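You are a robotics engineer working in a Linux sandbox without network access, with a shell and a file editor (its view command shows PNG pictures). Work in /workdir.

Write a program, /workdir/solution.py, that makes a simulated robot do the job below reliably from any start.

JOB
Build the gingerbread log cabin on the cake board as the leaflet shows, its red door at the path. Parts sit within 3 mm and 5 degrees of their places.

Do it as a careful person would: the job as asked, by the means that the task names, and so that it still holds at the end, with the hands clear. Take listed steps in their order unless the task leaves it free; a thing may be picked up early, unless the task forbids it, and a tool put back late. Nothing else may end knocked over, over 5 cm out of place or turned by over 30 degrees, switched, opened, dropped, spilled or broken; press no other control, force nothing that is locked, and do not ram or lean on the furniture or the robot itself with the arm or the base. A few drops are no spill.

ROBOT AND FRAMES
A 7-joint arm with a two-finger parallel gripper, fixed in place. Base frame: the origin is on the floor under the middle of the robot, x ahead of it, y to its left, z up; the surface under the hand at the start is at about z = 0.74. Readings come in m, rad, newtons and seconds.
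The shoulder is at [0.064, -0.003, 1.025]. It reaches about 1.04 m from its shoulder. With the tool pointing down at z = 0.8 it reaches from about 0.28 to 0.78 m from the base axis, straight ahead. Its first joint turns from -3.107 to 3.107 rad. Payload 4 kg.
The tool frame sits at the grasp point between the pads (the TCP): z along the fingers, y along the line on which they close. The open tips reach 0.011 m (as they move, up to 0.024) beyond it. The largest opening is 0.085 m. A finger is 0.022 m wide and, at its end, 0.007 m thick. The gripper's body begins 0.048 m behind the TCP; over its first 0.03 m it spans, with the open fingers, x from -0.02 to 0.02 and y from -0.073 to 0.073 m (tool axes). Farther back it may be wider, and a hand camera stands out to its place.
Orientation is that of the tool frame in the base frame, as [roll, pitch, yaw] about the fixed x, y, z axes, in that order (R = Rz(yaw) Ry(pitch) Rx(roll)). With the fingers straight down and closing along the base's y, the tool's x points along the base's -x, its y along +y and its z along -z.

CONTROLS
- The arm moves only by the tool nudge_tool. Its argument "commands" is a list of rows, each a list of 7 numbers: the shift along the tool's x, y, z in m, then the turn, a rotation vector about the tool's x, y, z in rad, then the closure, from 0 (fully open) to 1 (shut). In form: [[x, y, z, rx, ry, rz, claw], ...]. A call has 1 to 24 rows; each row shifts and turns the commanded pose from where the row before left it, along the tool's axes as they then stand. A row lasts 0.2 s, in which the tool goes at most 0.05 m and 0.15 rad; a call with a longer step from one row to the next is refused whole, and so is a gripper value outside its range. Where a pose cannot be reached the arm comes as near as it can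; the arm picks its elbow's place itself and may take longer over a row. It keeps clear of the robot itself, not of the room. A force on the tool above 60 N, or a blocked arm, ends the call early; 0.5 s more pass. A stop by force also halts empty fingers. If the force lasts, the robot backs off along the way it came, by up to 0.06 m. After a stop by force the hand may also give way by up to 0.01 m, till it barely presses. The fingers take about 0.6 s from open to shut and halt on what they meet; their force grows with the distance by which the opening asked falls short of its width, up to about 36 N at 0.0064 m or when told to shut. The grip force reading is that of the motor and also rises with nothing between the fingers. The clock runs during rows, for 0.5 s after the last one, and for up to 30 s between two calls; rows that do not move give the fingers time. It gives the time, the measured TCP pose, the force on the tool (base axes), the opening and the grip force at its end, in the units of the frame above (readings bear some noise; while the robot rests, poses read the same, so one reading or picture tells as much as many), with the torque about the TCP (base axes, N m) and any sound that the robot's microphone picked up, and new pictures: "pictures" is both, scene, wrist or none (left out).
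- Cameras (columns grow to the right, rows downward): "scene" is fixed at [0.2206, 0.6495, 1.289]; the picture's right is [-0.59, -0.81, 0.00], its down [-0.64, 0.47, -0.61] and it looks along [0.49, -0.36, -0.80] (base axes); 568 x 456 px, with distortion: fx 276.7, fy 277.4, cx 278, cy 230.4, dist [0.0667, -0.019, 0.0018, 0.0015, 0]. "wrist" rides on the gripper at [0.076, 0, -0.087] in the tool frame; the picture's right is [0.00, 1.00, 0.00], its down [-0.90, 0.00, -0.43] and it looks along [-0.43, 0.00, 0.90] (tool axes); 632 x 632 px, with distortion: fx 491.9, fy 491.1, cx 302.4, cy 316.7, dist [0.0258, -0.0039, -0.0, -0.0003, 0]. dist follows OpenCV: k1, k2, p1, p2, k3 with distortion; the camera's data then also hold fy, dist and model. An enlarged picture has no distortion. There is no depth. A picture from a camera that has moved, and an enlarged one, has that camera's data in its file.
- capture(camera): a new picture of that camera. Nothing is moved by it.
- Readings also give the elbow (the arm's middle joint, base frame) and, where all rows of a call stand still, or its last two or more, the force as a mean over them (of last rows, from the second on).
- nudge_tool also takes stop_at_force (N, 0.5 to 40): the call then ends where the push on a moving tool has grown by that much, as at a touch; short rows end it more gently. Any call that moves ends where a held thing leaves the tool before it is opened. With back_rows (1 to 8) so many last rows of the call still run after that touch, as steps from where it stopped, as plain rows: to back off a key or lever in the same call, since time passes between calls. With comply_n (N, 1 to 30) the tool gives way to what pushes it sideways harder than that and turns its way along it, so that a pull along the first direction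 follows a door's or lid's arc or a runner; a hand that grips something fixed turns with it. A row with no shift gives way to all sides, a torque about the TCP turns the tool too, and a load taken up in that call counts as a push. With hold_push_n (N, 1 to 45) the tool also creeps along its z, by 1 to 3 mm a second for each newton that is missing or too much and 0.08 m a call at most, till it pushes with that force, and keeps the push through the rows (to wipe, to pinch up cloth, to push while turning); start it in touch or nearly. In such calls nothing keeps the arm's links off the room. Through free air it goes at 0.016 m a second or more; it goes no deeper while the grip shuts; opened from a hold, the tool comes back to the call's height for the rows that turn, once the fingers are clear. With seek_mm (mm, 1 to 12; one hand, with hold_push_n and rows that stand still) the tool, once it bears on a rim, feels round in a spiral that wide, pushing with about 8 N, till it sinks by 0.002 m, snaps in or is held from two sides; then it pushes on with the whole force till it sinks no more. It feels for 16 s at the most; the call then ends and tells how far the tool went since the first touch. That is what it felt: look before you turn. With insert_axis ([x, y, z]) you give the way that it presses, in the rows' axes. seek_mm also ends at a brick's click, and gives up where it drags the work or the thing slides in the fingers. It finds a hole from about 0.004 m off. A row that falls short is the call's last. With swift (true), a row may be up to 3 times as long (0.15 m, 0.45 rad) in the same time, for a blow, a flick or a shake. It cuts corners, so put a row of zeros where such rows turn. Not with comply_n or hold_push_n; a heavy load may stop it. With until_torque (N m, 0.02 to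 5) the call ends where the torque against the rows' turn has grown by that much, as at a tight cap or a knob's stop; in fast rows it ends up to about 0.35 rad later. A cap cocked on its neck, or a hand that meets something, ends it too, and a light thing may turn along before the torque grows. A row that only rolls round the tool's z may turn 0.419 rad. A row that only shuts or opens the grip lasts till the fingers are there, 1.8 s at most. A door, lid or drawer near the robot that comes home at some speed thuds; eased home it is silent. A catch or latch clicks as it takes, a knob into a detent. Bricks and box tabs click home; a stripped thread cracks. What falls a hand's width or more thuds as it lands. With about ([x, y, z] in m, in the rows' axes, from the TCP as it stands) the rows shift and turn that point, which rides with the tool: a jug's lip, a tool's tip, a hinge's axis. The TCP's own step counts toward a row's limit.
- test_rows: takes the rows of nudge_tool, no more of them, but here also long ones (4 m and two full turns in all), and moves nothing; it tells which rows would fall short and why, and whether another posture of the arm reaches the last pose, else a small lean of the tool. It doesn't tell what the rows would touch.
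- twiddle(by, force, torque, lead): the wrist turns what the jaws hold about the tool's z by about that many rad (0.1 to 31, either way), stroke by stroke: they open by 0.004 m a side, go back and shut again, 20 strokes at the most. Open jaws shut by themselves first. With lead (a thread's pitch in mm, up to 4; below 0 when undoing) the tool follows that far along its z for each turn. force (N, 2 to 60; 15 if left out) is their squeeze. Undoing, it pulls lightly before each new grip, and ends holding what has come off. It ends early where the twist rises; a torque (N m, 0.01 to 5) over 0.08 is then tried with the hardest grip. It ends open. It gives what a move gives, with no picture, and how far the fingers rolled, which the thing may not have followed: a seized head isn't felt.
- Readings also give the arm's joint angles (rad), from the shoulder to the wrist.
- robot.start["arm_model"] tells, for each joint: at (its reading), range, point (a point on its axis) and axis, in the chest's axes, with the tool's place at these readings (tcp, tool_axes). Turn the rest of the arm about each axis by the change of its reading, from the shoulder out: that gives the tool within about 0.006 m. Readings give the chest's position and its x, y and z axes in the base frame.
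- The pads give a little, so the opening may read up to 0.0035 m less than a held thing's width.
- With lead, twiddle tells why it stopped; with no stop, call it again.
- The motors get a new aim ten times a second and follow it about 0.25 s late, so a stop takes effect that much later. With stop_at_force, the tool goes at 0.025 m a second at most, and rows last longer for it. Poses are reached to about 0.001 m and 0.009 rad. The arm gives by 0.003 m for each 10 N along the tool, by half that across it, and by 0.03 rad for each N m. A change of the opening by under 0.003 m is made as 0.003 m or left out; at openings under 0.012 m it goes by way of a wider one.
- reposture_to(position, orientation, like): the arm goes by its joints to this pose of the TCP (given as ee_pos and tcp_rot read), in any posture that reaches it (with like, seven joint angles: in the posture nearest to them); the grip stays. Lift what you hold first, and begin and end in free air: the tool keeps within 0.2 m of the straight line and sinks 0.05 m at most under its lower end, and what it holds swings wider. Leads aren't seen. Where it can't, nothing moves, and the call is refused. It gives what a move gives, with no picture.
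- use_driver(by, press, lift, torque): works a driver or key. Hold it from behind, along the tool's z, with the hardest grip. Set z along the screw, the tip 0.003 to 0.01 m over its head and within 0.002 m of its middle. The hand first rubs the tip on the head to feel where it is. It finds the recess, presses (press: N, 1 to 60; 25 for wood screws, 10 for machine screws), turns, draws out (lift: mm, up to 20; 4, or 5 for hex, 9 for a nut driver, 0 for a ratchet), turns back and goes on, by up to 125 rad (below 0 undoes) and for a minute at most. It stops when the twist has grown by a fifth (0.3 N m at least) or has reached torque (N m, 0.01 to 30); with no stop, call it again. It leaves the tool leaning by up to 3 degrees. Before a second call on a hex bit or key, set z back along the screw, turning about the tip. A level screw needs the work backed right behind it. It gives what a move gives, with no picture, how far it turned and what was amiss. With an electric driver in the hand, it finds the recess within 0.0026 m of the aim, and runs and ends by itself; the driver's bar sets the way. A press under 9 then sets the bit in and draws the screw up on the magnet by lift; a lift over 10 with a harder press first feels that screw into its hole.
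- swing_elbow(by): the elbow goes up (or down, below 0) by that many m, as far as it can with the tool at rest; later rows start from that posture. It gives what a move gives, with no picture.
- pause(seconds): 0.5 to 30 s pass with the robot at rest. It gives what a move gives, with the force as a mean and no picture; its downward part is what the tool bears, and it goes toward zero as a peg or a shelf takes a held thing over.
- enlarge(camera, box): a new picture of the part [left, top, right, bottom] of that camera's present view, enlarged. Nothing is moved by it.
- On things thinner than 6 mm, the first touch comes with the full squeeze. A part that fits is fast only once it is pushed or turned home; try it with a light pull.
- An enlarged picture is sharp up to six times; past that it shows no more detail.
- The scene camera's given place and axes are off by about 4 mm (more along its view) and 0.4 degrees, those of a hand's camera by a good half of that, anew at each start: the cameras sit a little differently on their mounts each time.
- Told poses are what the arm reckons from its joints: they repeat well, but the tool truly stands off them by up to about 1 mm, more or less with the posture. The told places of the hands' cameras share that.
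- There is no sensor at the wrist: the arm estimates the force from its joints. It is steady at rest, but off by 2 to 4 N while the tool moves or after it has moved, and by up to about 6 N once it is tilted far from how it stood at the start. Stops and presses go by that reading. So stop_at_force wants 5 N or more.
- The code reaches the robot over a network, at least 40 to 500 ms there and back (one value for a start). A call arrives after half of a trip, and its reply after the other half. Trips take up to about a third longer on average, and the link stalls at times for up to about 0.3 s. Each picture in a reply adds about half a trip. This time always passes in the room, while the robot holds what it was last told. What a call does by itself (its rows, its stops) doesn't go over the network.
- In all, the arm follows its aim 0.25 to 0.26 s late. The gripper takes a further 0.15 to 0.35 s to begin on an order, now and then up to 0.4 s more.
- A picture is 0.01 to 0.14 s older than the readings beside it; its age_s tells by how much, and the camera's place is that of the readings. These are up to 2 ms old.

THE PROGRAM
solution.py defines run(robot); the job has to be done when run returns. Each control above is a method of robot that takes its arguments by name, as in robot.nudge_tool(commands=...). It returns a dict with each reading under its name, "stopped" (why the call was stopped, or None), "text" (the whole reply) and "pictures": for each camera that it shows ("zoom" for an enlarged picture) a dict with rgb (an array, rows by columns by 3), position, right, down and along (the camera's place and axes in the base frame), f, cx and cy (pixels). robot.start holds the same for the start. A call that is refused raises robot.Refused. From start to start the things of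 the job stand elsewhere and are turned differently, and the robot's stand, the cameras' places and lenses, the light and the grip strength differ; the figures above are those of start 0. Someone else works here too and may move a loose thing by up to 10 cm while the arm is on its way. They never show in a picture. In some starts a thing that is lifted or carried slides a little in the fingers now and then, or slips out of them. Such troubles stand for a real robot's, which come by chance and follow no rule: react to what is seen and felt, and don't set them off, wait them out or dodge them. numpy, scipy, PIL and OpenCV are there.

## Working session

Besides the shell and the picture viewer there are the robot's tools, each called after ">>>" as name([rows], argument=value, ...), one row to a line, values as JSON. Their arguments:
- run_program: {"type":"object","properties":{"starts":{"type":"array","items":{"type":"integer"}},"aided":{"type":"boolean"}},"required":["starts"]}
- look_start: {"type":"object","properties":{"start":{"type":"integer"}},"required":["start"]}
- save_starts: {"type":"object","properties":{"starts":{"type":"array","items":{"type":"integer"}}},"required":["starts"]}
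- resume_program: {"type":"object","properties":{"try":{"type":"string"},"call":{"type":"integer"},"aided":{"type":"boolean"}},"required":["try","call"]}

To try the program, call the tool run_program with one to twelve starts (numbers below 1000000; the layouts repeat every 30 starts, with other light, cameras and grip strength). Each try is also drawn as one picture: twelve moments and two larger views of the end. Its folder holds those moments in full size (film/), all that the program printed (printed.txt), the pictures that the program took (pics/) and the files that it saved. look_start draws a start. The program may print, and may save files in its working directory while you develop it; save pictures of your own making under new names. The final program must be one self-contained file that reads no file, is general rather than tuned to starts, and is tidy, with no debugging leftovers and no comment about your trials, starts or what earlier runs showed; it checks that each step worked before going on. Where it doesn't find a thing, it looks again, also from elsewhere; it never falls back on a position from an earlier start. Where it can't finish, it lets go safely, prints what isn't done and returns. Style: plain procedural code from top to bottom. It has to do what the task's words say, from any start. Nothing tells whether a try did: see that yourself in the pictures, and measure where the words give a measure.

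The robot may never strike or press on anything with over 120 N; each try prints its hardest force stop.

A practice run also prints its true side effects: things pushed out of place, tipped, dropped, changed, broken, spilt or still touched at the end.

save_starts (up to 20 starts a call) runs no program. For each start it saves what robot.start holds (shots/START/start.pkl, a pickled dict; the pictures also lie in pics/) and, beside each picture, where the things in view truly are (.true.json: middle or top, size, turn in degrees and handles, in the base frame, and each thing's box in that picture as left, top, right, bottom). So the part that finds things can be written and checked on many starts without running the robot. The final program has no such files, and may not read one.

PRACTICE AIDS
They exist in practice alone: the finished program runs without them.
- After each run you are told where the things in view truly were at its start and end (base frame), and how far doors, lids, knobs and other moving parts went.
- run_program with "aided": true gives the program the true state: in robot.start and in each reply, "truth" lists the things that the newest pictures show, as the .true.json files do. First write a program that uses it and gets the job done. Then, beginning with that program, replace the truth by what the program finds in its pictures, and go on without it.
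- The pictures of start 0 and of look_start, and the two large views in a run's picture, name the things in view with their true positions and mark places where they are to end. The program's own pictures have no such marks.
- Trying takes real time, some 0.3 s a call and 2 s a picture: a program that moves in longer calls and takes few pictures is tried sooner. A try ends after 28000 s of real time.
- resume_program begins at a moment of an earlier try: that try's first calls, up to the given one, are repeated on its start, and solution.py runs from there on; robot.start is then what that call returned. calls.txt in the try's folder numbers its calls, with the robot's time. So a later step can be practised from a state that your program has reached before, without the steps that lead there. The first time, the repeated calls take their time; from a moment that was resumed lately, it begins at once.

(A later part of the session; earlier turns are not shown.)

```bash
cd /workdir; cat dev/src/e_survey.py dev/src/f_route.py dev/src/g_look.py
```

```text
# ---------------------------------------------------------------- charting the table

CELL = 0.003
CHART_ORIGIN = np.array([-0.2, -0.6])
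CHART = CHART_ORIGIN + CELL * np.stack(np.meshgrid(np.arange(512), np.arange(540)), -1)
ON_TABLE = np.array([0.02, 0.02, 0, 0, 0, 0.2])


def cells(points):
    return (np.asarray(points)[..., :2] - CHART_ORIGIN) / CELL


def footprint(solid, grow=0.0):
    """The cells of the chart that lie under a solid, or within so much of it."""
    mask = np.zeros(CHART.shape[:2], np.uint8)
    cv2.fillConvexPoly(mask, cv2.convexHull(np.round(cells(solid)).astype(np.int32)), 1)
    size = 2 * int(round(grow / CELL)) + 1
    return cv2.dilate(mask, cv2.getStructuringElement(cv2.MORPH_ELLIPSE, (size, size))) > 0


def layers(views, height, blockers=()):
    """For each view and cell at this height: whether it is seen, and whether it is green or brown."""
    points = np.dstack([CHART, np.full(CHART.shape[:2], height)])
    seen, green, brown = [], [], []
    for view in views:
        pixels = project(view, points)
        seen.append(sample(view["hidden"] | silhouette(view, blockers, 4), pixels, 1) == 0)
        red = sample(view["red"], pixels)
        green.append(seen[-1] & (sample(cv2.blur(view["green"], (3, 3)), pixels) > GREEN_LEVEL) & (red < 0.08))
        brown.append(seen[-1] & (red > BROWN_LEVEL))
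    return np.array(seen), np.array(green), np.array(brown)


def brown_chart(job, views, height, blockers):
    """Gingerbread on the table at this height, each cell from the view most nearly above it; 0.5 is unseen."""
    seen, _, brown = layers(views, height, blockers)
    distance = np.array([norm(CHART - view["camera"][:2, 3], axis=2) for view in views]) + 10 * ~seen
    chart = np.take_along_axis(brown, distance.argmin(0)[None], 0)[0].astype(np.float32)
    chart[~seen.any(0)] = 0.5
    return chart * footprint(job.table, 0.003) * ~footprint(moved(job.leaflet, LEAFLET))


def best_place(chart, patches, yaws):
    """Where a pattern of weighted rectangles (x0, x1, y0, y1 in mm, weight) scores best: score, x, y, yaw."""
    size = int(max(np.hypot(max(map(abs, p[:2])), max(map(abs, p[2:4]))) for p in patches) * MM / CELL) + 1
    grid = np.stack(np.meshgrid(*[np.arange(-size, size + 1) * CELL / MM] * 2), -1)
    best = (-np.inf, 0, 0, 0)
    for yaw in yaws:
        x, y = grid @ heading(yaw)[:2], grid @ heading(yaw + np.pi / 2)[:2]
        masks = [((x >= x0) & (x < x1) & (y >= y0) & (y < y1), weight) for x0, x1, y0, y1, weight in patches]
        kernel = sum(weight * mask / mask.sum() for mask, weight in masks).astype(np.float32)
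        _, score, _, at = cv2.minMaxLoc(cv2.filter2D(chart.astype(np.float32), -1, kernel))
        best = max(best, (score, *CHART[at[1], at[0]], yaw))
    return best


def find_table(job, views):
    """Corners of the green table top as far as the views show it, or None."""
    bare = layers(views, job.height)[1].any(0).astype(np.uint8)
    count, labels, stats, _ = cv2.connectedComponentsWithStats(cv2.morphologyEx(bare, cv2.MORPH_OPEN, np.ones((5, 5))))
    areas = stats[1:, cv2.CC_STAT_AREA] * CELL ** 2
    if count < 2 or areas.max() < 0.03:
        return None
    top = np.isin(labels, 1 + np.flatnonzero(areas > 0.15 * areas.max()))
    corners = cv2.boxPoints(cv2.minAreaRect(CHART[top].astype(np.float32)))
    return np.column_stack([corners, np.full(4, job.height)])


def table_frame(job):
    """A frame at the middle of the table top, x along it and y toward its back, and its half sizes."""
    sides = sorted([job.table[1] - job.table[0], job.table[2] - job.table[1]], key=norm)
    middle = job.table.mean(0)
    back = sides[0] * np.sign(sides[0] @ (middle - SHOULDER))
    return level(*middle, np.arctan2(back[1], back[0]) - np.pi / 2), norm(sides[1]) / 2, norm(sides[0]) / 2


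def find_leaflet(job, covered):
    """The leaflet's pose: its foot covers a strip of the table, with bare table before and beside it."""
    pattern = [(-206, 206, 3, 30, 0.5), (-206, 206, 30, 100, 0.5), (-210, 210, -12, 0, -0.5),
               (-228, -212, 0, 80, -0.25), (212, 228, 0, 80, -0.25)]
    score, x, y, yaw = best_place(covered, pattern, yaw_of(table_frame(job)[0]) + np.arange(-30, 31) * DEG)
    return level(x, y, job.height, yaw) if score > 0.65 else None


def find_board(job, views, covered):
    """The board's pose: its oblong on the table, turned so that the sweets and the tree are where they belong."""
    pattern = [(-108, 108, -83, 83, 1), (-125, -113, -85, 85, -0.15), (113, 125, -85, 85, -0.15),
               (-110, 110, -100, -88, -0.15), (-110, 110, 88, 100, -0.15)]
    chart = covered & ~footprint(moved(job.leaflet, LEAFLET), 0.006)
    score, x, y, yaw = best_place(chart, pattern, np.arange(0, 180, 3) * DEG)
    options = []
    for pose in (level(x, y, job.height + BOARD_THICKNESS, yaw + turn) for turn in (0, np.pi)):
        marks = 0
        for view in views:
            visible = 1 - view["hidden"]
            marks += np.sum(silhouette(view, [moved(pose, SWEETS)], 8) & visible & (view["red"] > 0.75))
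            marks += np.sum(silhouette(view, [moved(pose, TREE)], 3) & visible & (view["red"] < -0.35))
        options.append((marks, pose))
    (fewer, _), (more, pose) = sorted(options, key=lambda option: option[0])
    return pose if score > 0.7 and more > 3 * fewer + 50 else None


def solids_of(part):
    return placed(part["pose"], BROWN[part["kind"]] + [CHIMNEY_CAP] * (part["kind"] == "roof"))


def cabin_shape(job):
    """The gingerbread on the board, in the board's frame."""
    return SILLS + [solid for kind, slot in PLAN[:job.built] for solid in placed(slot, BROWN[kind])]


def scenery(job, but=None):
    """Everything that stands on the table, except for one loose part or the board."""
    solids = [moved(job.leaflet, LEAFLET), moved(job.board, TREE), moved(job.board, SWEETS)]
    if but is not job.board:
        solids += placed(job.board, cabin_shape(job))
    if job.held is not None and but is not job.held:
        solids += solids_of({"kind": job.held["kind"], "pose": job.tool @ job.held["grip"]})
    return solids + [solid for part in job.parts if part is not but for solid in solids_of(part)]


def fit_part(views, part, others, reach, looseness=1.0):
    """The part fitted as it rests on the table, with the number of outline points that agree and that do not."""
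    stance = level(*part["pose"][:3, 3], 0)
    shape = placed(inv(stance) @ part["pose"], BROWN[part["kind"]])
    pose = fit(views, shape, stance, looseness * ON_TABLE, others, reach)[0]
    good, bad = agreement(views, placed(pose, shape), others, 0.0015)
    return {**part, "pose": pose @ inv(stance) @ part["pose"]}, good, bad


def best_fit(views, guesses, others):
    """The guess whose outline fits the views best, or None if none fits."""
    fits = [fit_part(views, {"kind": kind, "pose": pose}, others, 0.012) for kind, pose in guesses]
    part, good, bad = max(fits, key=lambda f: f[1] - f[2])
    return part if good > max(40, 1.2 * bad) else None


def find_parts(job, views):
    """Lists the loose parts on the table: first the roof, then the logs, upright or on their sides."""
    job.parts = []
    board = footprint(moved(job.board, box((-75, 75), (-62, 62), (0,))))
    chart = brown_chart(job, views, job.height + 0.03, scenery(job)) * ~board
    score, x, y, yaw = best_place(cv2.morphologyEx(chart, cv2.MORPH_CLOSE, np.ones((3, 3))),
                                  [(-70, 70, -62, 62, 1)], np.arange(0, 180, 6) * DEG)
    if score > 0.7:
        roof = best_fit(views, [("roof", level(x, y, job.height, yaw + turn)) for turn in (0, np.pi / 2)], scenery(job))
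        job.parts += [roof] if roof else []
    chart = brown_chart(job, views, job.height + 0.012, scenery(job)) * ~board
    pattern = [(-55, 55, -4, 4, 0.7), (-72, 72, -7, 7, 0.4), (-55, 55, -22, 22, -0.1)]
    for _ in range(12):
        score, x, y, yaw = best_place(chart, pattern, np.arange(0, 180, 5) * DEG)
        if score < 0.65:
            break
        run = np.arange(-0.09, 0.091, 0.002)
        along = sample(chart, cells(np.array([x, y, 0]) + run[:, None] * heading(yaw))[None])[0] > 0.4
        pieces = np.cumsum(~along)
        middle = np.array([x, y, 0]) + run[pieces == pieces[len(run) // 2]].mean() * heading(yaw)
        stances = [level(*middle[:2], job.height + 0.014, yaw),
                   level(*middle[:2], job.height + 0.0065, yaw) @ frame(turn=(np.pi / 2, 0, 0))]
        log = best_fit(views, list(itertools.product(("long", "short"), stances)), scenery(job))
        job.parts += [log] if log else []
        spent = np.vstack(solids_of(log)) if log else moved(stances[0], box((-55, 55), (-4, 4), (0,)))
        chart = chart * ~footprint(spent, 0.006)


# ---------------------------------------------------------------- finding a clear way

def cloud(solids):
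    """Points spread over the edges and diagonals of the solids' faces."""
    points = []
    for solid in solids:
        edges = {tuple(sorted(pair)) for face in ConvexHull(solid).simplices for pair in itertools.combinations(face, 2)}
        points += [np.linspace(solid[a], solid[b], 2 + int(norm(solid[a] - solid[b]) / 0.011)) for a, b in edges]
    return 0.002 * np.unique(np.round(np.vstack(points) / 0.002), axis=0)


WRIST_CLOUD = cloud(WRIST)


def hand_cloud(opening):
    return np.vstack([cloud(fingers(opening)), WRIST_CLOUD])


def bounds(solids):
    """The bounding planes of each solid, and the box round it."""
    return [(np.unique(ConvexHull(solid).equations.round(6), axis=0), solid.min(0), solid.max(0)) for solid in solids]


def gingerbread(job, but=()):
    """Plain solids round the sills, the parts built on and the loose parts, except for some of these."""
    solids = placed(job.board, [box((x - 6.5, x + 6.5), (-58, 58), (0, 14)) for x in (-50, 50)])
    solids += [solid for kind, slot in PLAN[:job.built] for solid in placed(job.board @ slot, BULK[kind])]
    return solids + [solid for part in job.parts if not any(part is other for other in but)
                     for solid in placed(part["pose"], BULK[part["kind"]])]


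def obstacles(job, but=()):
    """The bounds of everything on the table, except for some loose parts."""
    solids = [moved(job.leaflet, LEAFLET)] if job.leaflet is not None else []
    if job.board is not None:
        solids += placed(job.board, [BOARD, TREE]) + gingerbread(job, but)
    return bounds(solids)


def clearance(points, poses, things):
    """The least distance of the points, carried through the poses, from the things; at most 0.03."""
    points = np.vstack([moved(pose, points) for pose in poses])
    least = 0.03
    for planes, low, high in things:
        near = points[points[:, 2] < high[2] + least]
        near = near[np.all((near > low - least) & (near < high + least), axis=1)]
        least = np.min(np.max(near @ planes[:, :3].T + planes[:, 3], axis=1), initial=least)
    return least


def overhang(job, points, poses):
    """How far the points get behind the table or well beyond its ends, where walls may stand."""
    table, half_length, half_depth = table_frame(job)
    points = np.vstack([moved(inv(table) @ pose, points[::7]) for pose in poses])
    return max(0, np.abs(points[:, 0]).max() - half_length - 0.06, points[:, 1].max() - half_depth)


def raised(pose, by):
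    return drawn_in(frame(by * UP) @ pose)


def route(job, goal):
    """Poses that lead to the goal clear of everything, as low and direct as may be; None if there are none."""
    points, things = hand_cloud(job.opening), obstacles(job)
    if job.held is not None:
        points = np.vstack([points, cloud(placed(job.held["grip"], BULK[job.held["kind"]]))])
    ends = [job.aim, goal]
    margin = min(0.014, clearance(points, ends, things) - 0.002)
    beyond = overhang(job, points, ends) + 0.015
    most_strain = max(1, *map(strain, ends)) + 0.05
    table, _, half_depth = table_frame(job)
    # A carried part stays over the table and low, in case it slips; an empty hand passes above any part.
    room = [moved(inv(table), pose[:3, 3])[1] + half_depth - 0.05 if job.held is not None else 1 for pose in ends]
    heights = [0.0, 0.11, 0.14, 0.17, 0.21, 0.27, 0.35, 0.42] if job.held is not None else [0.13, 0.18, 0.25, 0.35, 0.42]
    forward = [0.0, 0.04, 0.09, 0.15]
    for height, *shifts in sorted(itertools.product(heights, forward, forward), key=lambda c: 3 * c[0] + c[1] + c[2]):
        lifted = [raised(pose, max(0, job.height + height - pose[2, 3])) for pose in ends]
        inner = [drawn_in(frame(-np.clip(most, 0, shift) * table[:3, 1]) @ pose)
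                 for pose, shift, most in zip(lifted, shifts, room)]
        stops = [job.aim, lifted[0], inner[0], inner[1], lifted[1], goal]
        legs = [glide(a, b, 0.025) for a, b in zip(stops, stops[1:]) if not np.allclose(a, b, atol=1e-4)] or [[goal]]
        poses = [pose for leg in legs for pose in [drawn_in(p) for p in leg[:-1]] + leg[-1:]]
        if (max(map(strain, poses)) <= most_strain and overhang(job, points, poses) <= beyond
                and clearance(points, poses, things) >= margin):
            return poses
    return None


def move(job, poses, picture=False, **options):
    """Follows the poses, which must go through; returns the view at their end if asked."""
    stopped = follow(job, poses, picture, **options)
    if stopped:
        raise RuntimeError(f"a move ended early: {stopped}")
    return read_view(job) if picture else None


def travel(job, goal, picture=False):
    poses = route(job, goal)
    if poses is None:
        raise RuntimeError("there is no clear way for the hand")
    return move(job, poses, picture)


def look(job, options):
    """The view from the first of these poses that the hand can safely get to, or None."""
    points, things = hand_cloud(job.opening), obstacles(job)
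    for pose in options:
        if strain(pose) < 0.95 and clearance(points, [pose], things) > 0.015 and overhang(job, points, [pose]) < 0.01:
            poses = route(job, pose)
            if poses is not None:
                return move(job, poses, True)
    return None


# ---------------------------------------------------------------- looking over the table

def overhead(target, height):
    """A pose that looks down on the target from the robot's side, as steeply as the arm can reach."""
    bearing = np.arctan2(target[1], target[0] - SHOULDER[0])
    poses = [viewpoint(target, target + height * UP - back * heading(bearing), bearing)
             for back in np.arange(0.08, 0.5, 0.01)]
    return next((pose for pose in poses if strain(pose) < 0.7), poses[-1])


def sweep_table(job, height):
    """Views from above along the whole table, going only where the table has already been seen."""
    if job.table is None:
        move(job, [raised(job.aim, rise) for rise in np.linspace(0, max(0, job.height + 0.42 - job.aim[2, 3]), 10)])
        for bearing in (30, 55, 5):
            spot = 0.68 * heading(bearing * DEG) + job.height * UP
            reposture(job, overhead(spot, height))
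            views = [move(job, [job.aim], True)]
            job.table = find_table(job, views)
            if job.table is not None:
                break
        else:
            raise RuntimeError("the table is not in sight")
    else:
        spot = table_frame(job)[0][:3, 3]
        views = [travel(job, overhead(spot, height), True)]
    visited = [spot]
    while len(views) < 7:
        table, half_length, half_depth = table_frame(job)
        wanted = box(np.linspace(-1, 1, 15) * (half_length + 0.04) / MM, (0.7 * half_depth / MM, -0.7 * half_depth / MM), (0,))
        seen = [sample(cv2.dilate(view["hidden"], np.ones((31, 31), np.uint8)), project(view, moved(table, wanted))[None], 1)[0] == 0
                for view in views]
        limit = max(half_length - 0.17, 0)
        spots = [moved(table, (np.clip(x, -limit, limit), -0.03, 0)) for x in wanted[~np.any(seen, 0), 0]]
        gap, spot = max(((min(norm(spot - other) for other in visited), spot) for spot in spots),
                        key=lambda option: option[0], default=(0, None))
        if gap < 0.07:
            break
        visited.append(spot)
        views.append(move(job, glide(job.aim, overhead(spot, height), 0.04), True))
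        if not job.calibrated:
            job.table = find_table(job, views)
    return views


def study_cabin(job):
    """Looks at the board from three sides and aslant, to fix its place and the camera's true seat on the hand."""
    middle = moved(job.board, (0, 0, 0.007 * job.built + 0.01))
    bearing = np.arctan2(middle[1], middle[0] - SHOULDER[0])
    views = []
    for spin, side, slant in ((-95, -95, 22), (0, 0, 20), (0, 180, 22), (95, 95, 22)):
        eye = middle + 0.25 * (np.cos(slant * DEG) * UP + np.sin(slant * DEG) * heading(bearing + side * DEG))
        views.append(look(job, [viewpoint(middle, eye - back * heading(bearing), bearing + spin * DEG)
                                for back in np.arange(0, 0.13, 0.02)]))
    views = [view for view in views if view is not None]
    if len(views) < 2:
        raise RuntimeError("the hand cannot get to look at the board")
    others = scenery(job, job.board)
    job.board, correction = fit(views, cabin_shape(job), job.board, [0.01, 0.01, 0.002, 0, 0, 0.05], others,
                                0.012, 0.0005 if job.calibrated else 0.003)
    job.mount = job.mount @ correction
    for view in views:
        view["camera"] = view["tool"] @ job.mount
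    good, bad = agreement(views, placed(job.board, cabin_shape(job)), others)
    if good < 2 * bad + 100:
        raise RuntimeError("what stands on the board is not as planned")
    job.height, job.calibrated = job.board[2, 3] - BOARD_THICKNESS, True
    return views


def icing_patch(job, view, log):
    """Pixels in the middle of the log's face that is toward the camera, or None if the view does not show it."""
    eye = moved(inv(log["pose"]), view["camera"][:3, 3])
    if abs(eye[1]) < max(0.3 * norm(eye), 1.1 * norm(eye) ** 2):
        return None
    patch = box(np.linspace(-6, 6, 9), [7 * np.sign(eye[1])], np.linspace(-5, 4, 7))
    pixels = project(view, moved(log["pose"], patch))[None]
    return None if sample(view["hidden"] | silhouette(view, scenery(job, log), 1), pixels, 1).any() else pixels


def read_icing(job, view):
    """Tells the long logs in a view apart by their faces: a red door, a yellow window or nothing."""
    for log in job.parts:
        pixels = icing_patch(job, view, log) if log["kind"] == "long" else None
        if pixels is not None:
            red, green = sample(view["red"], pixels), sample(view["green"], pixels)
            if np.mean((red > 0.75) & (green < -0.12)) > 0.5:
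                log["kind"] = "door"
            elif np.mean((red > -0.03) & (red < 0.32) & (green > 0.1)) > 0.3:
                log["kind"] = "window"
            elif np.mean((red > 0.3) & (red < 0.75) & (np.abs(green) < 0.15)) > 0.9:
                log["kind"] = "plain"


def identify_logs(job, views):
    """Looks at the side of each long log whose face has not been seen yet."""
    for view in views:
        read_icing(job, view)
    for log in sorted(job.parts, key=lambda part: -part["pose"][1, 3]):
        middle = log["pose"][:3, 3]
        bearing = np.arctan2(middle[1], middle[0] - SHOULDER[0])
        for slant, distance in ((33, 0.27), (25, 0.24), (45, 0.32)):
            if log["kind"] != "long":
                break
            eyes = [moved(log["pose"], distance * np.array([0, side * np.sin(slant * DEG), 0]))
                    + distance * np.cos(slant * DEG) * UP for side in (-1, 1)]
            poses = [viewpoint(middle, eye, bearing + spin * DEG) for eye in eyes for spin in (0, -45, 45, -90, 90)]
            view = look(job, sorted(poses, key=lambda pose: strain(pose) + pose[2, 2]))
            if view is not None:
                refit_parts(job, view)
                read_icing(job, view)


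def refit_parts(job, view):
    """Corrects the places of the loose parts that a view shows well."""
    for part in job.parts:
        others = scenery(job, part)
        if len(outline(view, placed(part["pose"], BROWN[part["kind"]]), silhouette(view, others))[0]) > 100:
            fitted, good, bad = fit_part([view], part, others, 0.004, 0.1)
            if good > 3 * bad:
                part.update(fitted)


def changes(job, view):
    """The area in m2 of the table where the view shows gingerbread that is not known, or lacks what is."""
    known = scenery(job)
    brown = (view["red"] > BROWN_LEVEL + 0.05).astype(np.uint8)
    table = cv2.erode(silhouette(view, [job.table]), np.ones((15, 15), np.uint8)) & (1 - view["hidden"])
    scale = view["focal"][0] / (view["camera"][2, 3] - job.height)
    size = int(0.004 * scale) + 1
    strange = brown & table & (1 - silhouette(view, known, size))
    parts = silhouette(view, [solid for part in job.parts for solid in solids_of(part)])
    lacking = (cv2.erode(parts, np.ones((2 * size + 1,) * 2, np.uint8)) & table & (view["red"] < -0.03)
               & (view["green"] > GREEN_LEVEL))
    return cv2.morphologyEx(strange | lacking, cv2.MORPH_OPEN, np.ones((size, size), np.uint8)).sum() / scale ** 2


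def survey(job, height):
    """Finds the table, the leaflet, the board and the loose parts afresh."""
    job.opening = FULL_OPENING
    views = sweep_table(job, height)
    covered = footprint(job.table) & ~layers(views, job.height)[1].any(0)
    leaflet = find_leaflet(job, covered)
    if leaflet is None:
        raise RuntimeError("the leaflet is not in sight")
    job.leaflet = leaflet
    board = find_board(job, views, covered)
    if board is None:
        raise RuntimeError("the cake board is not in sight")
    job.board, job.parts = board, []
    job.board = fit(views, cabin_shape(job), job.board, ON_TABLE, scenery(job, job.board), 0.012)[0]
    close_views = study_cabin(job)
    for view in views:
        view["camera"] = view["tool"] @ job.mount
    find_parts(job, views)
    identify_logs(job, close_views)
```

```bash
cd /workdir; cat dev/src/h_handle.py dev/src/i_run.py; cat dev/show.sh dev/replay.py
```

```text
# ---------------------------------------------------------------- planning a grip

HALF_TURN = frame(turn=(0, 0, np.pi))
SQUEEZE = 0.004
HOVER = 0.09


def grip_width(kind):
    return 0.023 if kind == "roof" else 0.013


def grips(kind):
    """Ways to take a part, as (cost, tool pose in the part's frame on closing, the same once it is held, opening).

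    A log is held by its faces and the roof by its chimney. Leaning about the line between the pads costs little.
    A log that is otherwise out of reach is taken with the pads askew, and turns into them as they close.
    """
    tip = fingertip(grip_width(kind))
    lowest, best_pitch = (0.063, 25) if kind == "roof" else (-0.008, 0)
    skews = [(0, 0)] if kind == "roof" else itertools.product((0, -8, 8, -16, 16, -24, 24, -30, 30), (0, -15, 15, -30, 30))
    sides = (0, 90, 180, 270) if kind == "roof" else (0, 180)
    for (roll, slew), side, pitch, play in itertools.product(skews, sides, range(-25, 61, 5), (16, 11, 7)):
        lean = frame(turn=(0, 0, side * DEG)) @ frame(turn=(0, -pitch * DEG, 0)) @ DOWNWARD @ frame((0, 0, -tip))
        height = lowest + 0.011 * abs(np.sin(pitch * DEG))
        askew = frame((0, 0, height + 0.012 * abs(np.sin(roll * DEG))), (roll * DEG, 0, slew * DEG))
        cost = abs(pitch - best_pitch) / (40 if pitch > 0 else 15) + 0.5 * (side % 180 > 0) + (16 - play) ** 2 / 150
        cost += (2 + abs(roll) / 8 + abs(slew) / 12) * bool(roll or slew)
        opening = grip_width(kind) + MM * round(play + 20 * (abs(np.sin(roll * DEG)) + abs(np.sin(slew * DEG))))
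        yield cost, askew @ lean, frame((0, 0, height)) @ lean, opening


def approach(pose, distance):
    """Poses along the fingers' line, from so far back to the pose itself."""
    return [drawn_in(pose @ frame((0, 0, -back))) for back in np.linspace(distance, 0, 7)[:-1]] + [pose]


def trouble_at(job, poses, points, things):
    """A cost for taking the hand through these poses; infinite if it cannot go there."""
    effort = max(map(strain, poses))
    if effort > 1:
        return np.inf
    gap = clearance(points, poses, things)
    if gap < 0.003 or moved(poses[-1], points)[:, 2].min() < job.height + 0.002:
        return np.inf
    return effort ** 2 + 100 * max(0, 0.012 - gap) + 60 * overhang(job, points, poses)


def best_placing(job, kind, grip, goals, things, points):
    """The cost and pose of the best of the goals for a part held so, turned either way and tipped if need be."""
    best = (np.inf, None)
    for goal, turn, tip in itertools.product(goals, (np.eye(4), HALF_TURN), (0, -1.5, 1.5, -3, 3)):
        pose = goal @ turn @ frame(turn=(tip * DEG, 0, 0))
        tool = pose @ inv(grip)
        if abs(tip) < best[0] and strain(tool) <= 1 and (kind != "roof" or abs(tip) < 2):
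            cost = abs(tip) + trouble_at(job, [raised(tool, 0.04), raised(tool, 0.02), tool], points, things)
            best = min(best, (cost, pose), key=lambda option: option[0])
    return best


def best_grip(job, part, goals, ignoring=()):
    """The best way to take a part so that it can be put at one of the goals; its cost is infinite if there is none."""
    kind, things = part["kind"], obstacles(job, [part, *ignoring])
    hands, placings = {}, {}
    holding, bulk = hand_cloud(grip_width(kind) + 0.012), cloud(BULK[kind])
    best = {"cost": np.inf, "part": part, "goals": goals}
    for cost, closing, held, opening in sorted(grips(kind), key=lambda grip: grip[0]):
        tool = part["pose"] @ closing
        if cost >= best["cost"] or strain(tool) > 1:
            continue
        if opening not in hands:
            hands[opening] = hand_cloud(opening)
        cost += trouble_at(job, approach(tool, HOVER), hands[opening], things)
        if cost >= best["cost"]:
            continue
        if not np.allclose(closing, held) and clearance(bulk, [tool @ inv(held)], things) < 0.004:
            continue
        if held.tobytes() not in placings:
            placings[held.tobytes()] = best_placing(job, kind, inv(held), goals, things, holding)[0]
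        cost += placings[held.tobytes()]
        if cost < best["cost"]:
            best.update(cost=cost, closing=closing, held=held, opening=opening)
    return best


def free_places(job, part, away_from=None):
    """Some places on the table, near and within easy reach, where the part can stand clear of everything."""
    table, half_length, half_depth = table_frame(job)
    points, things = cloud(BULK[part["kind"]]), obstacles(job, [part])
    rest = 0 if part["kind"] == "roof" else 0.014
    options = []
    for x, y, yaw in itertools.product(np.arange(-half_length, half_length, 0.025),
                                       np.arange(-half_depth, half_depth, 0.025), np.arange(0, 180, 30) * DEG):
        local = level(x, y, 0, yaw)
        if np.all(np.abs(moved(local, np.vstack(BULK[part["kind"]])))[:, :2] < (half_length - 0.03, half_depth - 0.02)):
            pose = level(*moved(table, local[:3, 3])[:2], job.height + rest, yaw_of(table) + yaw)
            radius = norm(pose[:2, 3] - SHOULDER[:2])
            if 0.42 < radius < 0.71 and (away_from is None or norm(pose[:2, 3] - away_from[:2, 3]) > 0.25):
                options.append((norm(pose[:2, 3] - part["pose"][:2, 3]), pose))
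    options.sort(key=lambda option: option[0])
    clear = (pose for _, pose in options if clearance(points, [pose], things) > 0.018)
    return list(itertools.islice(clear, 24))


# ---------------------------------------------------------------- picking and placing

def set_opening(job, opening):
    job.opening = opening
    move(job, [job.aim] * 3)


def check_grip(job):
    """Raises unless the fingers still stand at the held part's width."""
    if abs(job.reading["grip_width"] - job.held["width"]) > 0.002:
        raise RuntimeError(f"the {job.held['kind']} part has left the fingers")


def pick(job, way):
    """Takes a part from the table and lifts it, after making sure that it is still where it was seen."""
    part, job.opening = way["part"], 0.06
    view = travel(job, approach(part["pose"] @ way["closing"], HOVER)[0], True)
    refit_parts(job, view)
    good, bad = agreement([view], placed(part["pose"], BROWN[part["kind"]]), scenery(job, part), 0.0015)
    if good < 1.5 * bad + 40 or changes(job, view) > 2e-4:
        raise RuntimeError(f"things round the {part['kind']} part are not where they were")
    poses = approach(part["pose"] @ way["closing"], HOVER)
    if clearance(hand_cloud(way["opening"]), poses, obstacles(job, [part])) < 0.001:
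        raise RuntimeError(f"there is no room for the fingers at the {part['kind']} part")
    job.opening = way["opening"]
    move(job, glide(job.aim, poses[0]) + [poses[0]] * 3 + poses[1:4])
    view = move(job, poses[4:], True, stop_at_force=10)
    fitted, good, bad = fit_part([view], part, scenery(job, part), 0.004, 0.1)
    if good < 1.5 * bad + 40:
        raise RuntimeError(f"the {part['kind']} part is not between the fingers")
    width = grip_width(part["kind"])
    set_opening(job, width - SQUEEZE)
    if not -0.003 < job.reading["grip_width"] - width < 0.004:
        raise RuntimeError(f"the fingers have not closed on the {part['kind']} part")
    off = inv(job.tool) @ fitted["pose"] @ way["closing"]
    grip = frame(off[:3, 3] * (1, 0, 1), turn_of(off) * (0, 1, 0)) @ inv(way["held"])
    job.held = {"kind": part["kind"], "taken": grip, "grip": grip, "width": job.reading["grip_width"], "from": fitted["pose"]}
    job.parts = [other for other in job.parts if other is not part]
    move(job, [raised(job.aim, rise) for rise in (0.002, 0.006, 0.012, 0.02, 0.03, 0.042)])
    check_grip(job)


def measure_grip(job, view):
    """Finds how the held part sits in the fingers, where it may have slid down or swung since it was taken."""
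    held, tool = job.held, view["tool"]
    pads = level(*moved(tool, (0, 0, 0.012)), yaw_of(tool))
    squashed = np.diag([1, 0.995 - 0.0014 * job.reading["finger_force"], 1, 1])
    shape = placed(inv(pads) @ tool @ squashed @ held["taken"], BROWN[held["kind"]])
    others = scenery(job, held) + placed(tool @ held["taken"], [CHIMNEY_CAP] * (held["kind"] == "roof"))
    best = (-np.inf, None, 0, 0)
    for drop, swing, shift in itertools.product((0.002, 0.009), (0, -7, 7, -15, 15), (0, -0.006, 0.006)):
        guess = pads @ frame((shift, 0, -drop), (0, swing * DEG, 0))
        pose = fit([view], shape, guess, [0.001, 0.001, 0.004, 0, 0.012, 0.004], others, 0.004)[0]
        good, bad = agreement([view], placed(pose, shape), others, 0.0006)
        best = max(best, (good - bad - abs(swing) - abs(shift) / MM, pose, good, bad), key=lambda option: option[0])
        if good > 3 * bad + 40:
            break
    _, pose, good, bad = best
    if good < 1.5 * bad + 30:
        raise RuntimeError(f"the {held['kind']} part cannot be made out in the fingers")
    held["grip"] = inv(tool) @ pose @ inv(pads) @ tool @ held["taken"]


def placing(job, goals):
    """The pose that the held part is to take, out of those goals."""
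    held = job.held
    pose = best_placing(job, held["kind"], held["grip"], goals, obstacles(job), hand_cloud(held["width"] + 0.012))[1]
    if pose is None:
        raise RuntimeError(f"the {held['kind']} part cannot be put down as it is held")
    return pose


def lower(job, tool, start, end):
    """Lowers the hand gently between two heights above a pose; returns how far above it the hand then stands."""
    heights = np.linspace(start, end, int((start - end) / 0.002) + 2)[1:]
    follow(job, [raised(tool, height) for height in heights] + [raised(tool, end)], stop_at_force=10)
    check_grip(job)
    return job.tool[2, 3] - tool[2, 3]


def release(job):
    """Opens the fingers a little and draws them clear."""
    set_opening(job, job.held["width"] + 0.012)
    job.held = None
    move(job, [raised(job.aim, rise) for rise in (0.004, 0.012, 0.022, 0.034)])


def set_down(job, places):
    """Stands the held part on the table at one of these places."""
    pose = placing(job, places)
    measure_grip(job, travel(job, raised(pose @ inv(job.held["grip"]), 0.042), True))
    tool = pose @ inv(job.held["grip"])
    travel(job, raised(tool, 0.042))
    move(job, glide(job.aim, raised(tool, 0.008), 0.012))
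    lower(job, tool, 0.008, -0.001)
    part = {"kind": job.held["kind"], "pose": level(*pose[:3, 3], yaw_of(pose))}
    release(job)
    job.parts.append(part)


def sight_cabin(job, view):
    """Corrects the board's place from a close view, which must show the cabin as planned."""
    others = scenery(job, job.board)
    board = fit([view], cabin_shape(job), job.board, [0.004, 0.004, 0.0007, 0.002, 0.002, 0.02], others, 0.005)[0]
    good, bad = agreement([view], placed(board, cabin_shape(job)), others)
    if good < 2 * bad + 50:
        raise RuntimeError("the cabin does not stand as expected")
    job.board = level(*board[:3, 3], yaw_of(board))
    return board


def sighting_pose(job, tool):
    """Where to look from before lowering to a pose: above the cabin, with no gingerbread behind the held part's end."""
    kind, grip = job.held["kind"], job.held["grip"]
    above = raised(frame((job.board - tool @ grip)[:3, 3] * (1, 1, 0)) @ tool, 0.04)
    toward_camera = heading(yaw_of(tool))
    if kind == "roof":
        return frame(-0.07 * toward_camera) @ above
    corners = moved(grip, BULK[kind][0])
    rays = np.vstack([np.linspace(end, end + 1.2 * (end - CAMERA[:3, 3]), 60) for end in corners[corners[:, 0] > 0]])
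    things = bounds(gingerbread(job))
    options = [(shift, drawn_in(frame(shift * toward_camera) @ above)) for shift in np.arange(-0.035, 0.04, 0.004)]
    return max(options, key=lambda o: min(clearance(rays, [o[1]], things), 0.008) - 0.03 * abs(o[0] + 0.005)
               - max(strain(o[1]) - 1, 0))[1]


def seat(job):
    """Lowers the held part into its notches, aiming from a view that shows both it and the cabin."""
    kind, slot = PLAN[job.built]
    for nudge in (0, 0, 0.0015, -0.0015):
        goal = inv(job.board) @ placing(job, [job.board @ slot])
        tool = job.board @ goal @ inv(job.held["grip"])
        toward_camera = heading(yaw_of(tool))
        view = travel(job, sighting_pose(job, tool), True)
        check_grip(job)
        measure_grip(job, view)
        tool = frame(nudge * toward_camera) @ sight_cabin(job, view) @ goal @ inv(job.held["grip"])
        move(job, glide(job.aim, raised(tool, 0.032), 0.015) + [raised(tool, 0.024), raised(tool, 0.018)] + [raised(tool, 0.018)] * 2)
        check_grip(job)
        if lower(job, tool, 0.018, 0) < 0.0035:
            return
        move(job, [raised(job.aim, rise) for rise in (0.005, 0.012, 0.02, 0.03)])
    raise RuntimeError(f"the {kind} part does not go into its notches")


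def next_move(job):
    """The easiest way on: the next part straight to its place, or to a handier spot, or another part out of its way."""
    kind, slot = PLAN[job.built]
    candidates = [part for part in job.parts if part["kind"] == kind]
    if not candidates:
        raise RuntimeError(f"no {kind} part is in sight")
    detour = 3
    options = [{**best_grip(job, part, [job.board @ slot]), "final": True} for part in candidates]
    for part in candidates:
        if min(way["cost"] for way in options) > detour:
            way = best_grip(job, part, free_places(job, part))
            options.append({**way, "cost": way["cost"] + detour, "final": False})
    for part, other in itertools.product(candidates, job.parts):
        if (other is not part and norm(other["pose"][:2, 3] - part["pose"][:2, 3]) < 0.22
                and min(way["cost"] for way in options) > 2 * detour):
            then = best_grip(job, part, [job.board @ slot] + free_places(job, part)[:4], [other])["cost"]
            way = best_grip(job, other, free_places(job, other, part["pose"]))
            options.append({**way, "cost": way["cost"] + then + detour, "final": False})
    way = min(options, key=lambda option: option["cost"])
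    if np.isinf(way["cost"]):
        raise RuntimeError(f"the {kind} part is out of reach")
    return way


def build_on(job):
    way = next_move(job)
    pick(job, way)
    if way["final"]:
        seat(job)
        release(job)
        job.built += 1
        job.opening = 0.06
        sight_cabin(job, move(job, approach(job.aim, 0.07)[::-1], True))
    else:
        set_down(job, way["goals"])


def run(robot):
    job = types.SimpleNamespace(robot=robot, reading=robot.start, tool=tool_pose(robot.start), aim=tool_pose(robot.start),
                                opening=FULL_OPENING, mount=told_mount(robot.start), calibrated=False, height=0.74, table=None,
                                leaflet=None, board=None, parts=[], held=None, built=0)
    for attempt in range(4):
        try:
            if job.held is not None:
                if abs(job.reading["grip_width"] - job.held["width"]) < 0.002:
                    return
                job.held = None
            survey(job, 0.56)
            while job.built < len(PLAN):
                build_on(job)
            break
        except RuntimeError as trouble:
            print(trouble)
# show.sh RUN starts... : short logs
r=$1; shift
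for s in "$@"; do echo "--- $s"; grep -v "changes\|picked\|cabin \[\|== next.*final\|lowered to -\?[0-2]\.\|joints\|study\|in hand \[ \?-\?0\.[0-9]* *-\?0\.[0-9]* *-\?0\.[0-9 ]*\]mm.*tilt [01]$" /workdir/runs/${r}_start$s/log.txt | cut -c1-${W:-150} | sed 's/ force \[.*//' | head -${N:-24}; done
"""python3 dev/replay.py RUN [pictures to show]: replays the run with the present code, drawing each agreement check"""
import sys,os; sys.path.insert(0,'/workdir/dev')
from off import *
import pickle
def records(run):
    out=[]; f=open(f'{run}/rec.pkl','rb')
    while True:
        try: out.append(pickle.load(f))
        except EOFError: break
    files=sorted(glob.glob(f'{run}/pics/*_wrist.png')); k=0
    for name,kw,r in out:
        if 'wrist' in r['pictures']: r['pictures']['wrist']['file']=files[k]; r['pictures']['wrist']['k']=k; k+=1
    return out
def with_rgb(r):
    r=dict(r); r['pictures']={k:dict(p) for k,p in r['pictures'].items()}
    if 'wrist' in r['pictures']: r['pictures']['wrist']['rgb']=cv2.imread(r['pictures']['wrist']['file'])[...,::-1].copy()
    return r
class End(BaseException): pass
class Fake:
    Refused=ValueError
    def __init__(s,run,stop=10**9): s.rec=records(run); s.start=with_rgb(s.rec[0][2]); s.i=0; s.stop=stop
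    def __getattr__(s,name):
        def call(**kw):
            s.i+=1
            if s.i>=len(s.rec) or s.i>s.stop: raise End()
            if s.rec[s.i][0]!=name or kw.get('pictures')!=s.rec[s.i][1].get('pictures'): print('DIVERGED at',s.i); raise End()
            return with_rgb(s.rec[s.i][2])
        return call
def replay(run,show=(),stop=10**9,src=None):
    G={'_REPLAY':1,'_LOGNAME':'/workdir/dev/replay.log','__name__':'x'}
    exec(compile(open(src).read() if src else open('/workdir/dev/main.py').read()+open('/workdir/dev/hooks.py').read(),'solution','exec'),G)
    ims={}; views={}; rv=G['read_view']; ag=G['agreement']; G['CHECKS']=[]
    def read_view(job):
        v=rv(job); v['k']=job.reading['pictures']['wrist']['k']; views[v['k']]=v; return v
    def agreement(vs,solids,others,*a):
        r=ag(vs,solids,others,*a); G['CHECKS'].append((sys._getframe(1).f_code.co_name,[v['k'] for v in vs],solids,list(others),r))
        for v in vs:
            if v['k'] in show and r[0]>0.3*r[1] : ims[v['k']]=draw(v,solids,others,ims.get(v['k']))
        return r
    G['read_view'],G['agreement']=read_view,agreement
    try: G['run'](Fake(run,stop))
    except End: pass
    except RuntimeError as e: print('raised',e)
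    G['VIEWS']=views
    if show: sheet([ims.get(k,views[k]['rgb'][...,::-1].astype(np.uint8)) for k in show if k in views],min(len(show),3 if len(show)>4 else 2),632 if len(show)<=4 else 520,'/workdir/dev/a.png')
    return G
if __name__=='__main__':
    run=sys.argv[1]; show=[int(a) for a in sys.argv[2:] if a!='own']
    rec=records(run); stop=max([i for i,r in enumerate(rec) if r[2]['pictures'].get('wrist',{}).get('k') in show] or [10**9])
    replay(run,show,stop,f'{run}/solution.py' if 'own' in sys.argv else None)
```

View /workdir/runs/014_start2/film.png

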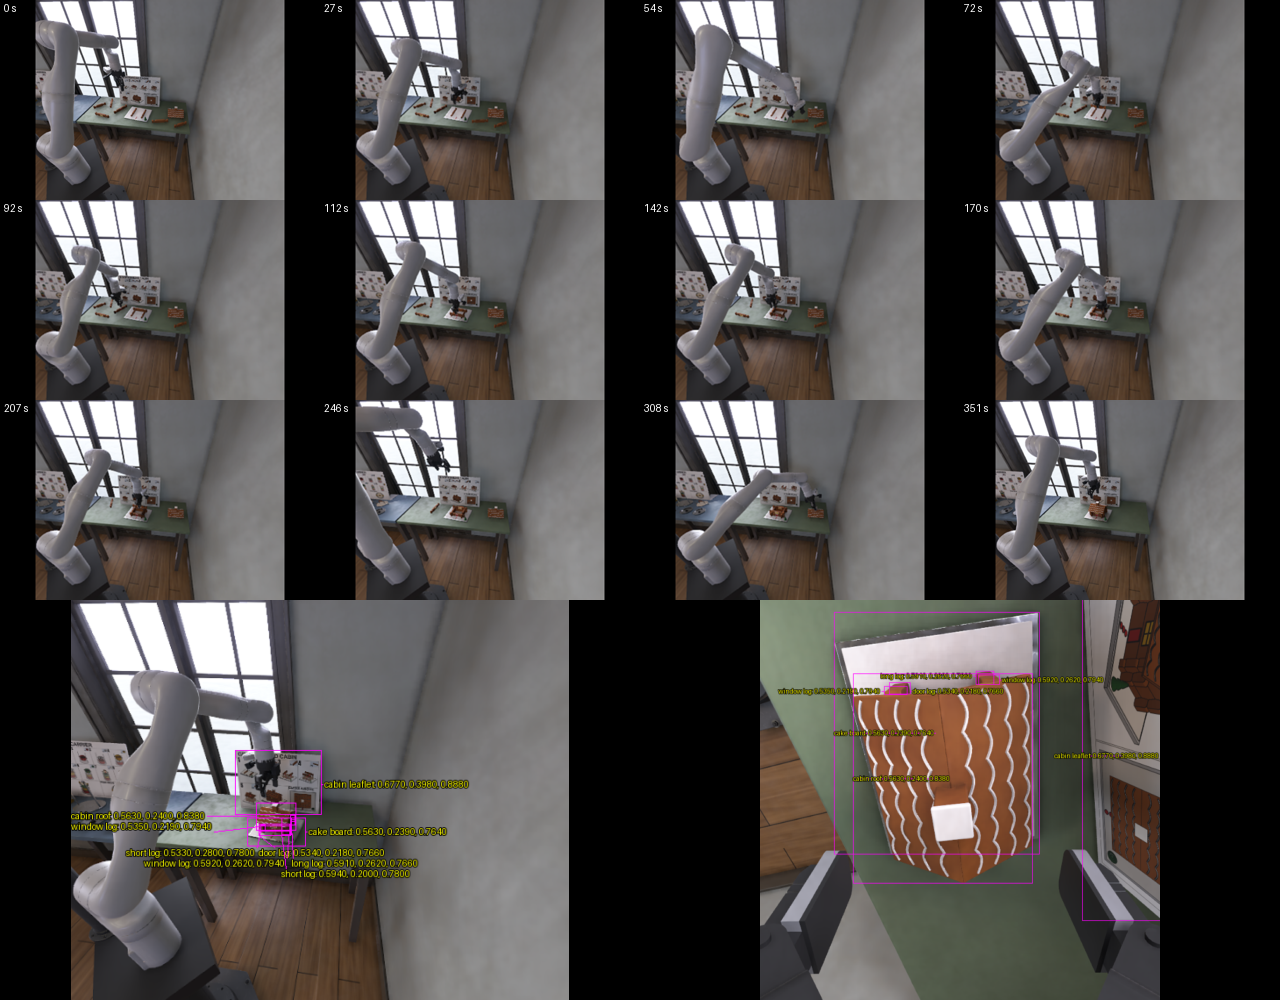

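```bash
cd /workdir; ls runs/002_start1 runs/002_start1/pics | head -50; cat dev/off.py; cat runs/014_start2/log.txt | cut -c1-220 | head -80
```

```text
runs/002_start1:
pics

runs/002_start1/pics:
000_scene.json
000_scene.png
000_wrist.json
000_wrist.png
import sys,glob,json,re,time; sys.path.insert(0,'/workdir/dev')
import numpy as np, cv2, types
from util import load
src=''.join(open(f).read() for f in sorted(glob.glob('/workdir/dev/src/*.py')))
open('/workdir/dev/main.py','w').write(src.rstrip()+'\n')
import main as M
from main import *
np.set_printoptions(precision=4,suppress=True,linewidth=170)
def truth(s):
    th={}
    for c in ('scene','wrist'):
        for t in json.load(open(f'/workdir/shots/{s%30}/pics/000_{c}.true.json'))['things']: th[(t['name'],tuple(t['centre']))]=t
    return list(th.values())
def newjob():
    return types.SimpleNamespace(mount=np.eye(4),calibrated=False,height=0.74,built=0,held=None,parts=[])
def view_of(job,path,width=0.0853):
    p=load(path); T=np.eye(4); T[:3,:3]=Rotation.from_matrix(np.column_stack([p['right'],p['down'],p['along']])).as_matrix(); T[:3,3]=p['position']
    job.tool=T@inv(CAMERA); job.reading={'pictures':{'wrist':p},'grip_width':width}
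    return read_view(job)
def draw(v,solids,others=(),im=None):
    if im is None:
        im=v['rgb'][...,::-1].astype(np.uint8).copy()
        cv2.drawContours(im,cv2.findContours(v['hidden'],cv2.RETR_LIST,cv2.CHAIN_APPROX_SIMPLE)[0],-1,(255,0,255),1)
    pts,e,n,off,ok,sc=match(v,solids,silhouette(v,others),0.0008)
    for q,o,k in zip(project(v,pts),off,ok):
        cv2.circle(im,tuple(np.round(q*8).astype(int)),7,(0,255,0) if k and abs(o)<0.8+0.0008*sc else (0,0,255),-1,shift=3)
    return im
def wire(im,v,solid,col=(255,255,0)):
    cv2.polylines(im,[cv2.convexHull(project(v,solid).round().astype(np.int32))],True,col,1)
def sheet(ims,cols,size,out):
    ims=[cv2.resize(i,(size,size),interpolation=cv2.INTER_AREA) for i in ims]
    while len(ims)%cols: ims.append(np.zeros_like(ims[0]))
    cv2.imwrite(out,np.vstack([np.hstack(ims[i:i+cols]) for i in range(0,len(ims),cols)]))
[  9/p 7   21s] study 3 views board [563.1 239.6 751.3]mm [  0.    0.  -52.2]deg mount [-1.  -0.7 -4.6]mm [-0.1 -0.   0.1]deg 1380/0(t0.17)
[ 12/p10   33s] survey built 0 roof [839.4  27.6] 137; window [283.5 425.8] 124; plain [660.4  37.4] 147; window [416.5 565.2] 64; door [452.5 406.3] 12; short [773.5 -96.2] 165; short [307.2 594.4] 1
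[ 12/p10   33s] == next 0 plain final cost 0.6 pitch 0 skew [0. 0. 0.] open 29
[ 13/p11   35s]   changes 0 mm2 444/0(t-0.03)
[ 17/p12   39s]   picked: moved [-1.7 -0.3  0. ] off plan [0.1 0.  0.1]mm [ 0.  -0.3  0. ]deg width 0.0129 0.0129 force 9.8 [1.1, 0.5, -1.0] 454/0(t0.01)
[ 19/p13   44s]   in hand [-0.2  0.4  0. ]mm [-0.  0. -0.]deg 141/0(t0.16) TRUE [-0.7 -0.5  0.5] tilt 0
[ 19/p13   44s]   cabin [ 0.3 -0.   0.2]mm [-0.  -0.   0.1]deg 371/0(t0.11)
[ 21/p13   47s]   lowered to 0.4 off [-0.   0.6] force [1.1, -1.1, -1.4] [0.154, 1.037, -0.637, 1.241, 0.621, 1.061, 1.375]
[ 24/p14   49s]   cabin [-0.6  0.2 -0.1]mm [-0.   0.  -0.1]deg 774/0(t0.07)
[ 24/p14   50s] == next 1 door final cost 0.6 pitch 0 skew [0. 0. 0.] open 29
[ 25/p15   52s]   changes 0 mm2 442/0(t0.04)
[ 29/p16   56s]   picked: moved [-0.1 -0.1  0. ] off plan [-0.5  0.  -0.2]mm [0.  0.1 0. ]deg width 0.0129 0.0129 force 10.8 [1.1, -1.0, -1.1] 432/0(t0.06)
[ 30/p17   59s]   in hand [ 0.4 -0.3 -0. ]mm [ 0. -0.  0.]deg 130/11(t0.36) TRUE [-0.4 -0.2 -2. ] tilt 0
[ 30/p17   59s]   cabin [ 0.2 -0.4  0.1]mm [-0.   0.   0.1]deg 477/4(t0.17)
[ 32/p17   62s]   lowered to 3.1 off [0.5 0.2] force [-1.6, 0.1, 5.6] [0.466, 0.799, 0.07, 1.564, -0.077, 0.78, -1.272]
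[ 35/p18   66s]   cabin [ 0.   0.9 -0.8]mm [-0.1  0.  -0. ]deg 854/8(t0.11)
[ 35/p18   66s] == next 2 short final cost 0.6 pitch 0 skew [0. 0. 0.] open 29
[ 36/p19   68s]   changes 0 mm2 360/0(t0.03)
[ 40/p20   72s]   picked: moved [-0.1 -0.5  0. ] off plan [ 0.1  0.  -0.8]mm [ 0.  -0.2  0. ]deg width 0.0129 0.0129 force 8.9 [1.2, -0.7, -0.3] 401/0(t0.07)
[ 41/p21   76s]   in hand [ 0.1 -0.4 -3. ]mm [-0.   0.1  0.1]deg 109/19(t0.31) 125/0(t0.22) TRUE [-0.2  0.7  0.4] tilt 1
[ 41/p21   76s]   cabin [ 0.3 -0.8  0.7]mm [ 0.  -0.  -0.1]deg 561/22(t0.18)
[ 43/p21   79s]   lowered to 0.7 off [0.5 0.7] force [0.2, 0.9, 1.4] [0.353, 0.852, -0.318, 1.449, 0.304, 0.883, -0.101]
[ 46/p22   82s]   cabin [-0.3  0.5  0.3]mm [ 0.1 -0.2 -0.1]deg 787/12(t0.17)
[ 46/p22   82s] == next 3 short final cost 0.8 pitch 5 skew [-0.  0. -0.] open 29
[ 47/p23   84s]   changes 0 mm2 351/0(t-0.01)
[ 51/p24   88s]   picked: moved [-3.  -2.1  0. ] off plan [-1.4  0.   0.3]mm [ 0.  0. -0.]deg width 0.0129 0.0129 force 10.1 [-0.1, -0.4, -0.4] 426/0(t0.03)
[ 52/p25   92s]   in hand [ 0.1  0.3 -0. ]mm [-0.  0. -0.]deg 127/1(t0.14) TRUE [-0.4 -0.9  1.2] tilt 0
[ 52/p25   92s]   cabin [ 0.4 -0.3  0.3]mm [-0.  -0.1 -0. ]deg 574/18(t0.16)
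[ 54/p25   95s]   lowered to -0.4 off [ 0.2 -0.1] force [1.7, -0.2, 0.3] [0.171, 0.845, -0.302, 1.464, 0.288, 0.787, 0.096]
[ 57/p26   98s]   cabin [-0.2  0.9 -0. ]mm [0.  0.  0.1]deg 855/37(t0.04)
[ 57/p26   98s] == next 4 window final cost 0.6 pitch 0 skew [0. 0. 0.] open 29
[ 58/p27  100s]   changes 0 mm2 438/0(t0.03)
[ 62/p28  105s]   picked: moved [ 0.7 -0.3  0. ] off plan [-0.5  0.   0.4]mm [ 0. -0.  0.]deg width 0.0129 0.0129 force 10.5 [1.6, -0.7, -0.6] 431/0(t0.05)
[ 64/p29  110s]   in hand [ 0.5 -0.3  0. ]mm [-0. -0.  0.]deg 121/13(t0.37) TRUE [-0.7 -0.  -3.7] tilt 0
[ 64/p29  110s]   cabin [-0.2 -0.5 -1.1]mm [0.  0.  0.1]deg 570/17(t0.16)
[ 66/p29  113s]   lowered to 4.3 off [0.3 0.4] force [-2.5, -1.2, 6.9] [0.504, 0.89, 0.098, 1.239, -0.091, 1.018, -1.307]
[ 68/p30  116s]   in hand [ 0. -0.  0.]mm [ 0.  0. -0.]deg 119/15(t0.39) TRUE [ 0.2 -0.3 -3.6] tilt 0
[ 68/p30  116s]   cabin [-0. -0.  0.]mm [ 0.1  0.  -0. ]deg 601/11(t0.16)
[ 70/p30  120s]   lowered to 4.1 off [0.3 0.4] force [-2.7, -1.9, 5.7] [0.504, 0.887, 0.101, 1.246, -0.096, 1.009, -1.299]
[ 72/p31  123s]   in hand [-0.3 -0.  -3.5]mm [-0.  -0.4  0. ]deg 116/17(t0.39) 144/2(t0.24) TRUE [ 0.1 -0.1  0.2] tilt 1
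[ 72/p31  123s]   cabin [-0.   0.2 -0. ]mm [0.1 0.  0. ]deg 605/10(t0.17)
[ 74/p31  126s]   lowered to 0.9 off [-0.5 -0.1] force [1.2, -0.2, 1.9] [0.504, 0.885, 0.106, 1.25, -0.101, 1.007, -1.293]
[ 77/p32  129s]   cabin [-0.1  0.1 -0.8]mm [0.1 0.1 0. ]deg 833/35(t0.08)
[ 77/p32  129s] == next 5 window final cost 0.6 pitch 0 skew [0. 0. 0.] open 29
[ 78/p33  132s]   changes 0 mm2 441/0(t0.01)
[ 82/p34  135s]   picked: moved [ 0.  -0.6  0. ] off plan [-0.5  0.  -0.2]mm [0.  0.1 0. ]deg width 0.0129 0.0129 force 11.1 [1.7, -0.3, -1.3] 456/0(t-0.01)
[ 83/p34  137s] STOPPED stopped in row 10: the held thing left the tool [-0.2, -0.5, -0.3] 0.0086
[ 83/p34  137s] RAISED in move : a move ended early: stopped in row 10: the held thing left the tool; the commanded pose is now the measured one
[ 89/p40  149s] study 3 views board [563.6 240.  750.9]mm [  0.    0.  -52.3]deg mount [-0.9 -0.6 -4.5]mm [-0.1 -0.   0.1]deg 1902/153(t0.11)
[ 89/p40  150s] survey built 5 roof [838.8  28.2] 137; window [415.7 458.3] 38
[ 89/p40  150s] == next 5 window final cost 0.7 pitch 5 skew [0. 0. 0.] open 29
[ 90/p41  153s]   changes 0 mm2 442/0(t0.01)
[ 94/p42  156s]   picked: moved [-0.4 -2.5  0. ] off plan [-0.1  0.  -0. ]mm [ 0.  -0.2  0. ]deg width 0.0129 0.0129 force 8.9 [0.9, -0.4, -1.5] 475/0(t0.02)
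[ 95/p43  160s]   in hand [ 0.  -0.5  0. ]mm [ 0.  0. -0.]deg 152/2(t0.16) TRUE [-0.  -0.2  0.9] tilt 0
[ 95/p43  160s]   cabin [ 0.2 -0.2 -0.1]mm [ 0.   0.1 -0.1]deg 634/16(t0.14)
[ 97/p43  163s]   lowered to 0.1 off [0.3 0.8] force [0.4, -1.5, -1.4] [0.667, 0.764, 0.3, 1.573, -0.161, 0.819, -1.255]
[100/p44  165s]   cabin [-0.4  0.9 -1. ]mm [-0.1  0.1  0.1]deg 914/73(t0.04)
[100/p44  165s] == next 6 roof final cost 0.0 pitch 25 skew [-0.  0. -0.] open 39
[101/p45  167s]   changes 0 mm2 282/8(t0.09)
[105/p46  171s]   picked: moved [-2.1 -1.5  0. ] off plan [ 0.4 -0.  -0.5]mm [-0.   0.3 -0. ]deg width 0.023 0.023 force 10.4 [0.6, 0.2, -2.5] 273/23(t0.19)
[106/p47  175s]   in hand [-1.4  0.2 -4.9]mm [-0.   0.2 -0. ]deg 123/182(t0.24) 129/115(t0.23) 109/243(t0.25) TRUE [1.7 0.6 5.6] tilt 0
[106/p47  175s]   cabin [ 1.  -0.3  0.2]mm [-0.   0.  -0.2]deg 206/2(t0.16)
[108/p47  178s]   lowered to -0.8 off [0.1 0.2] force [-0.4, 0.8, -0.9] [0.983, 0.775, 0.518, 1.421, 0.091, 0.995, -1.564]
[111/p48  181s] RAISED in sight_cabin : the cabin does not stand as expected
[117/p54  192s] study 3 views board [564.1 240.5 751.7]mm [  0.    0.  -52.5]deg mount [-1.1 -1.  -4.6]mm [-0.1 -0.   0.1]deg 786/336(t0.23)
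[117/p54  193s] survey built 7 
[117/p54  193s] end
```

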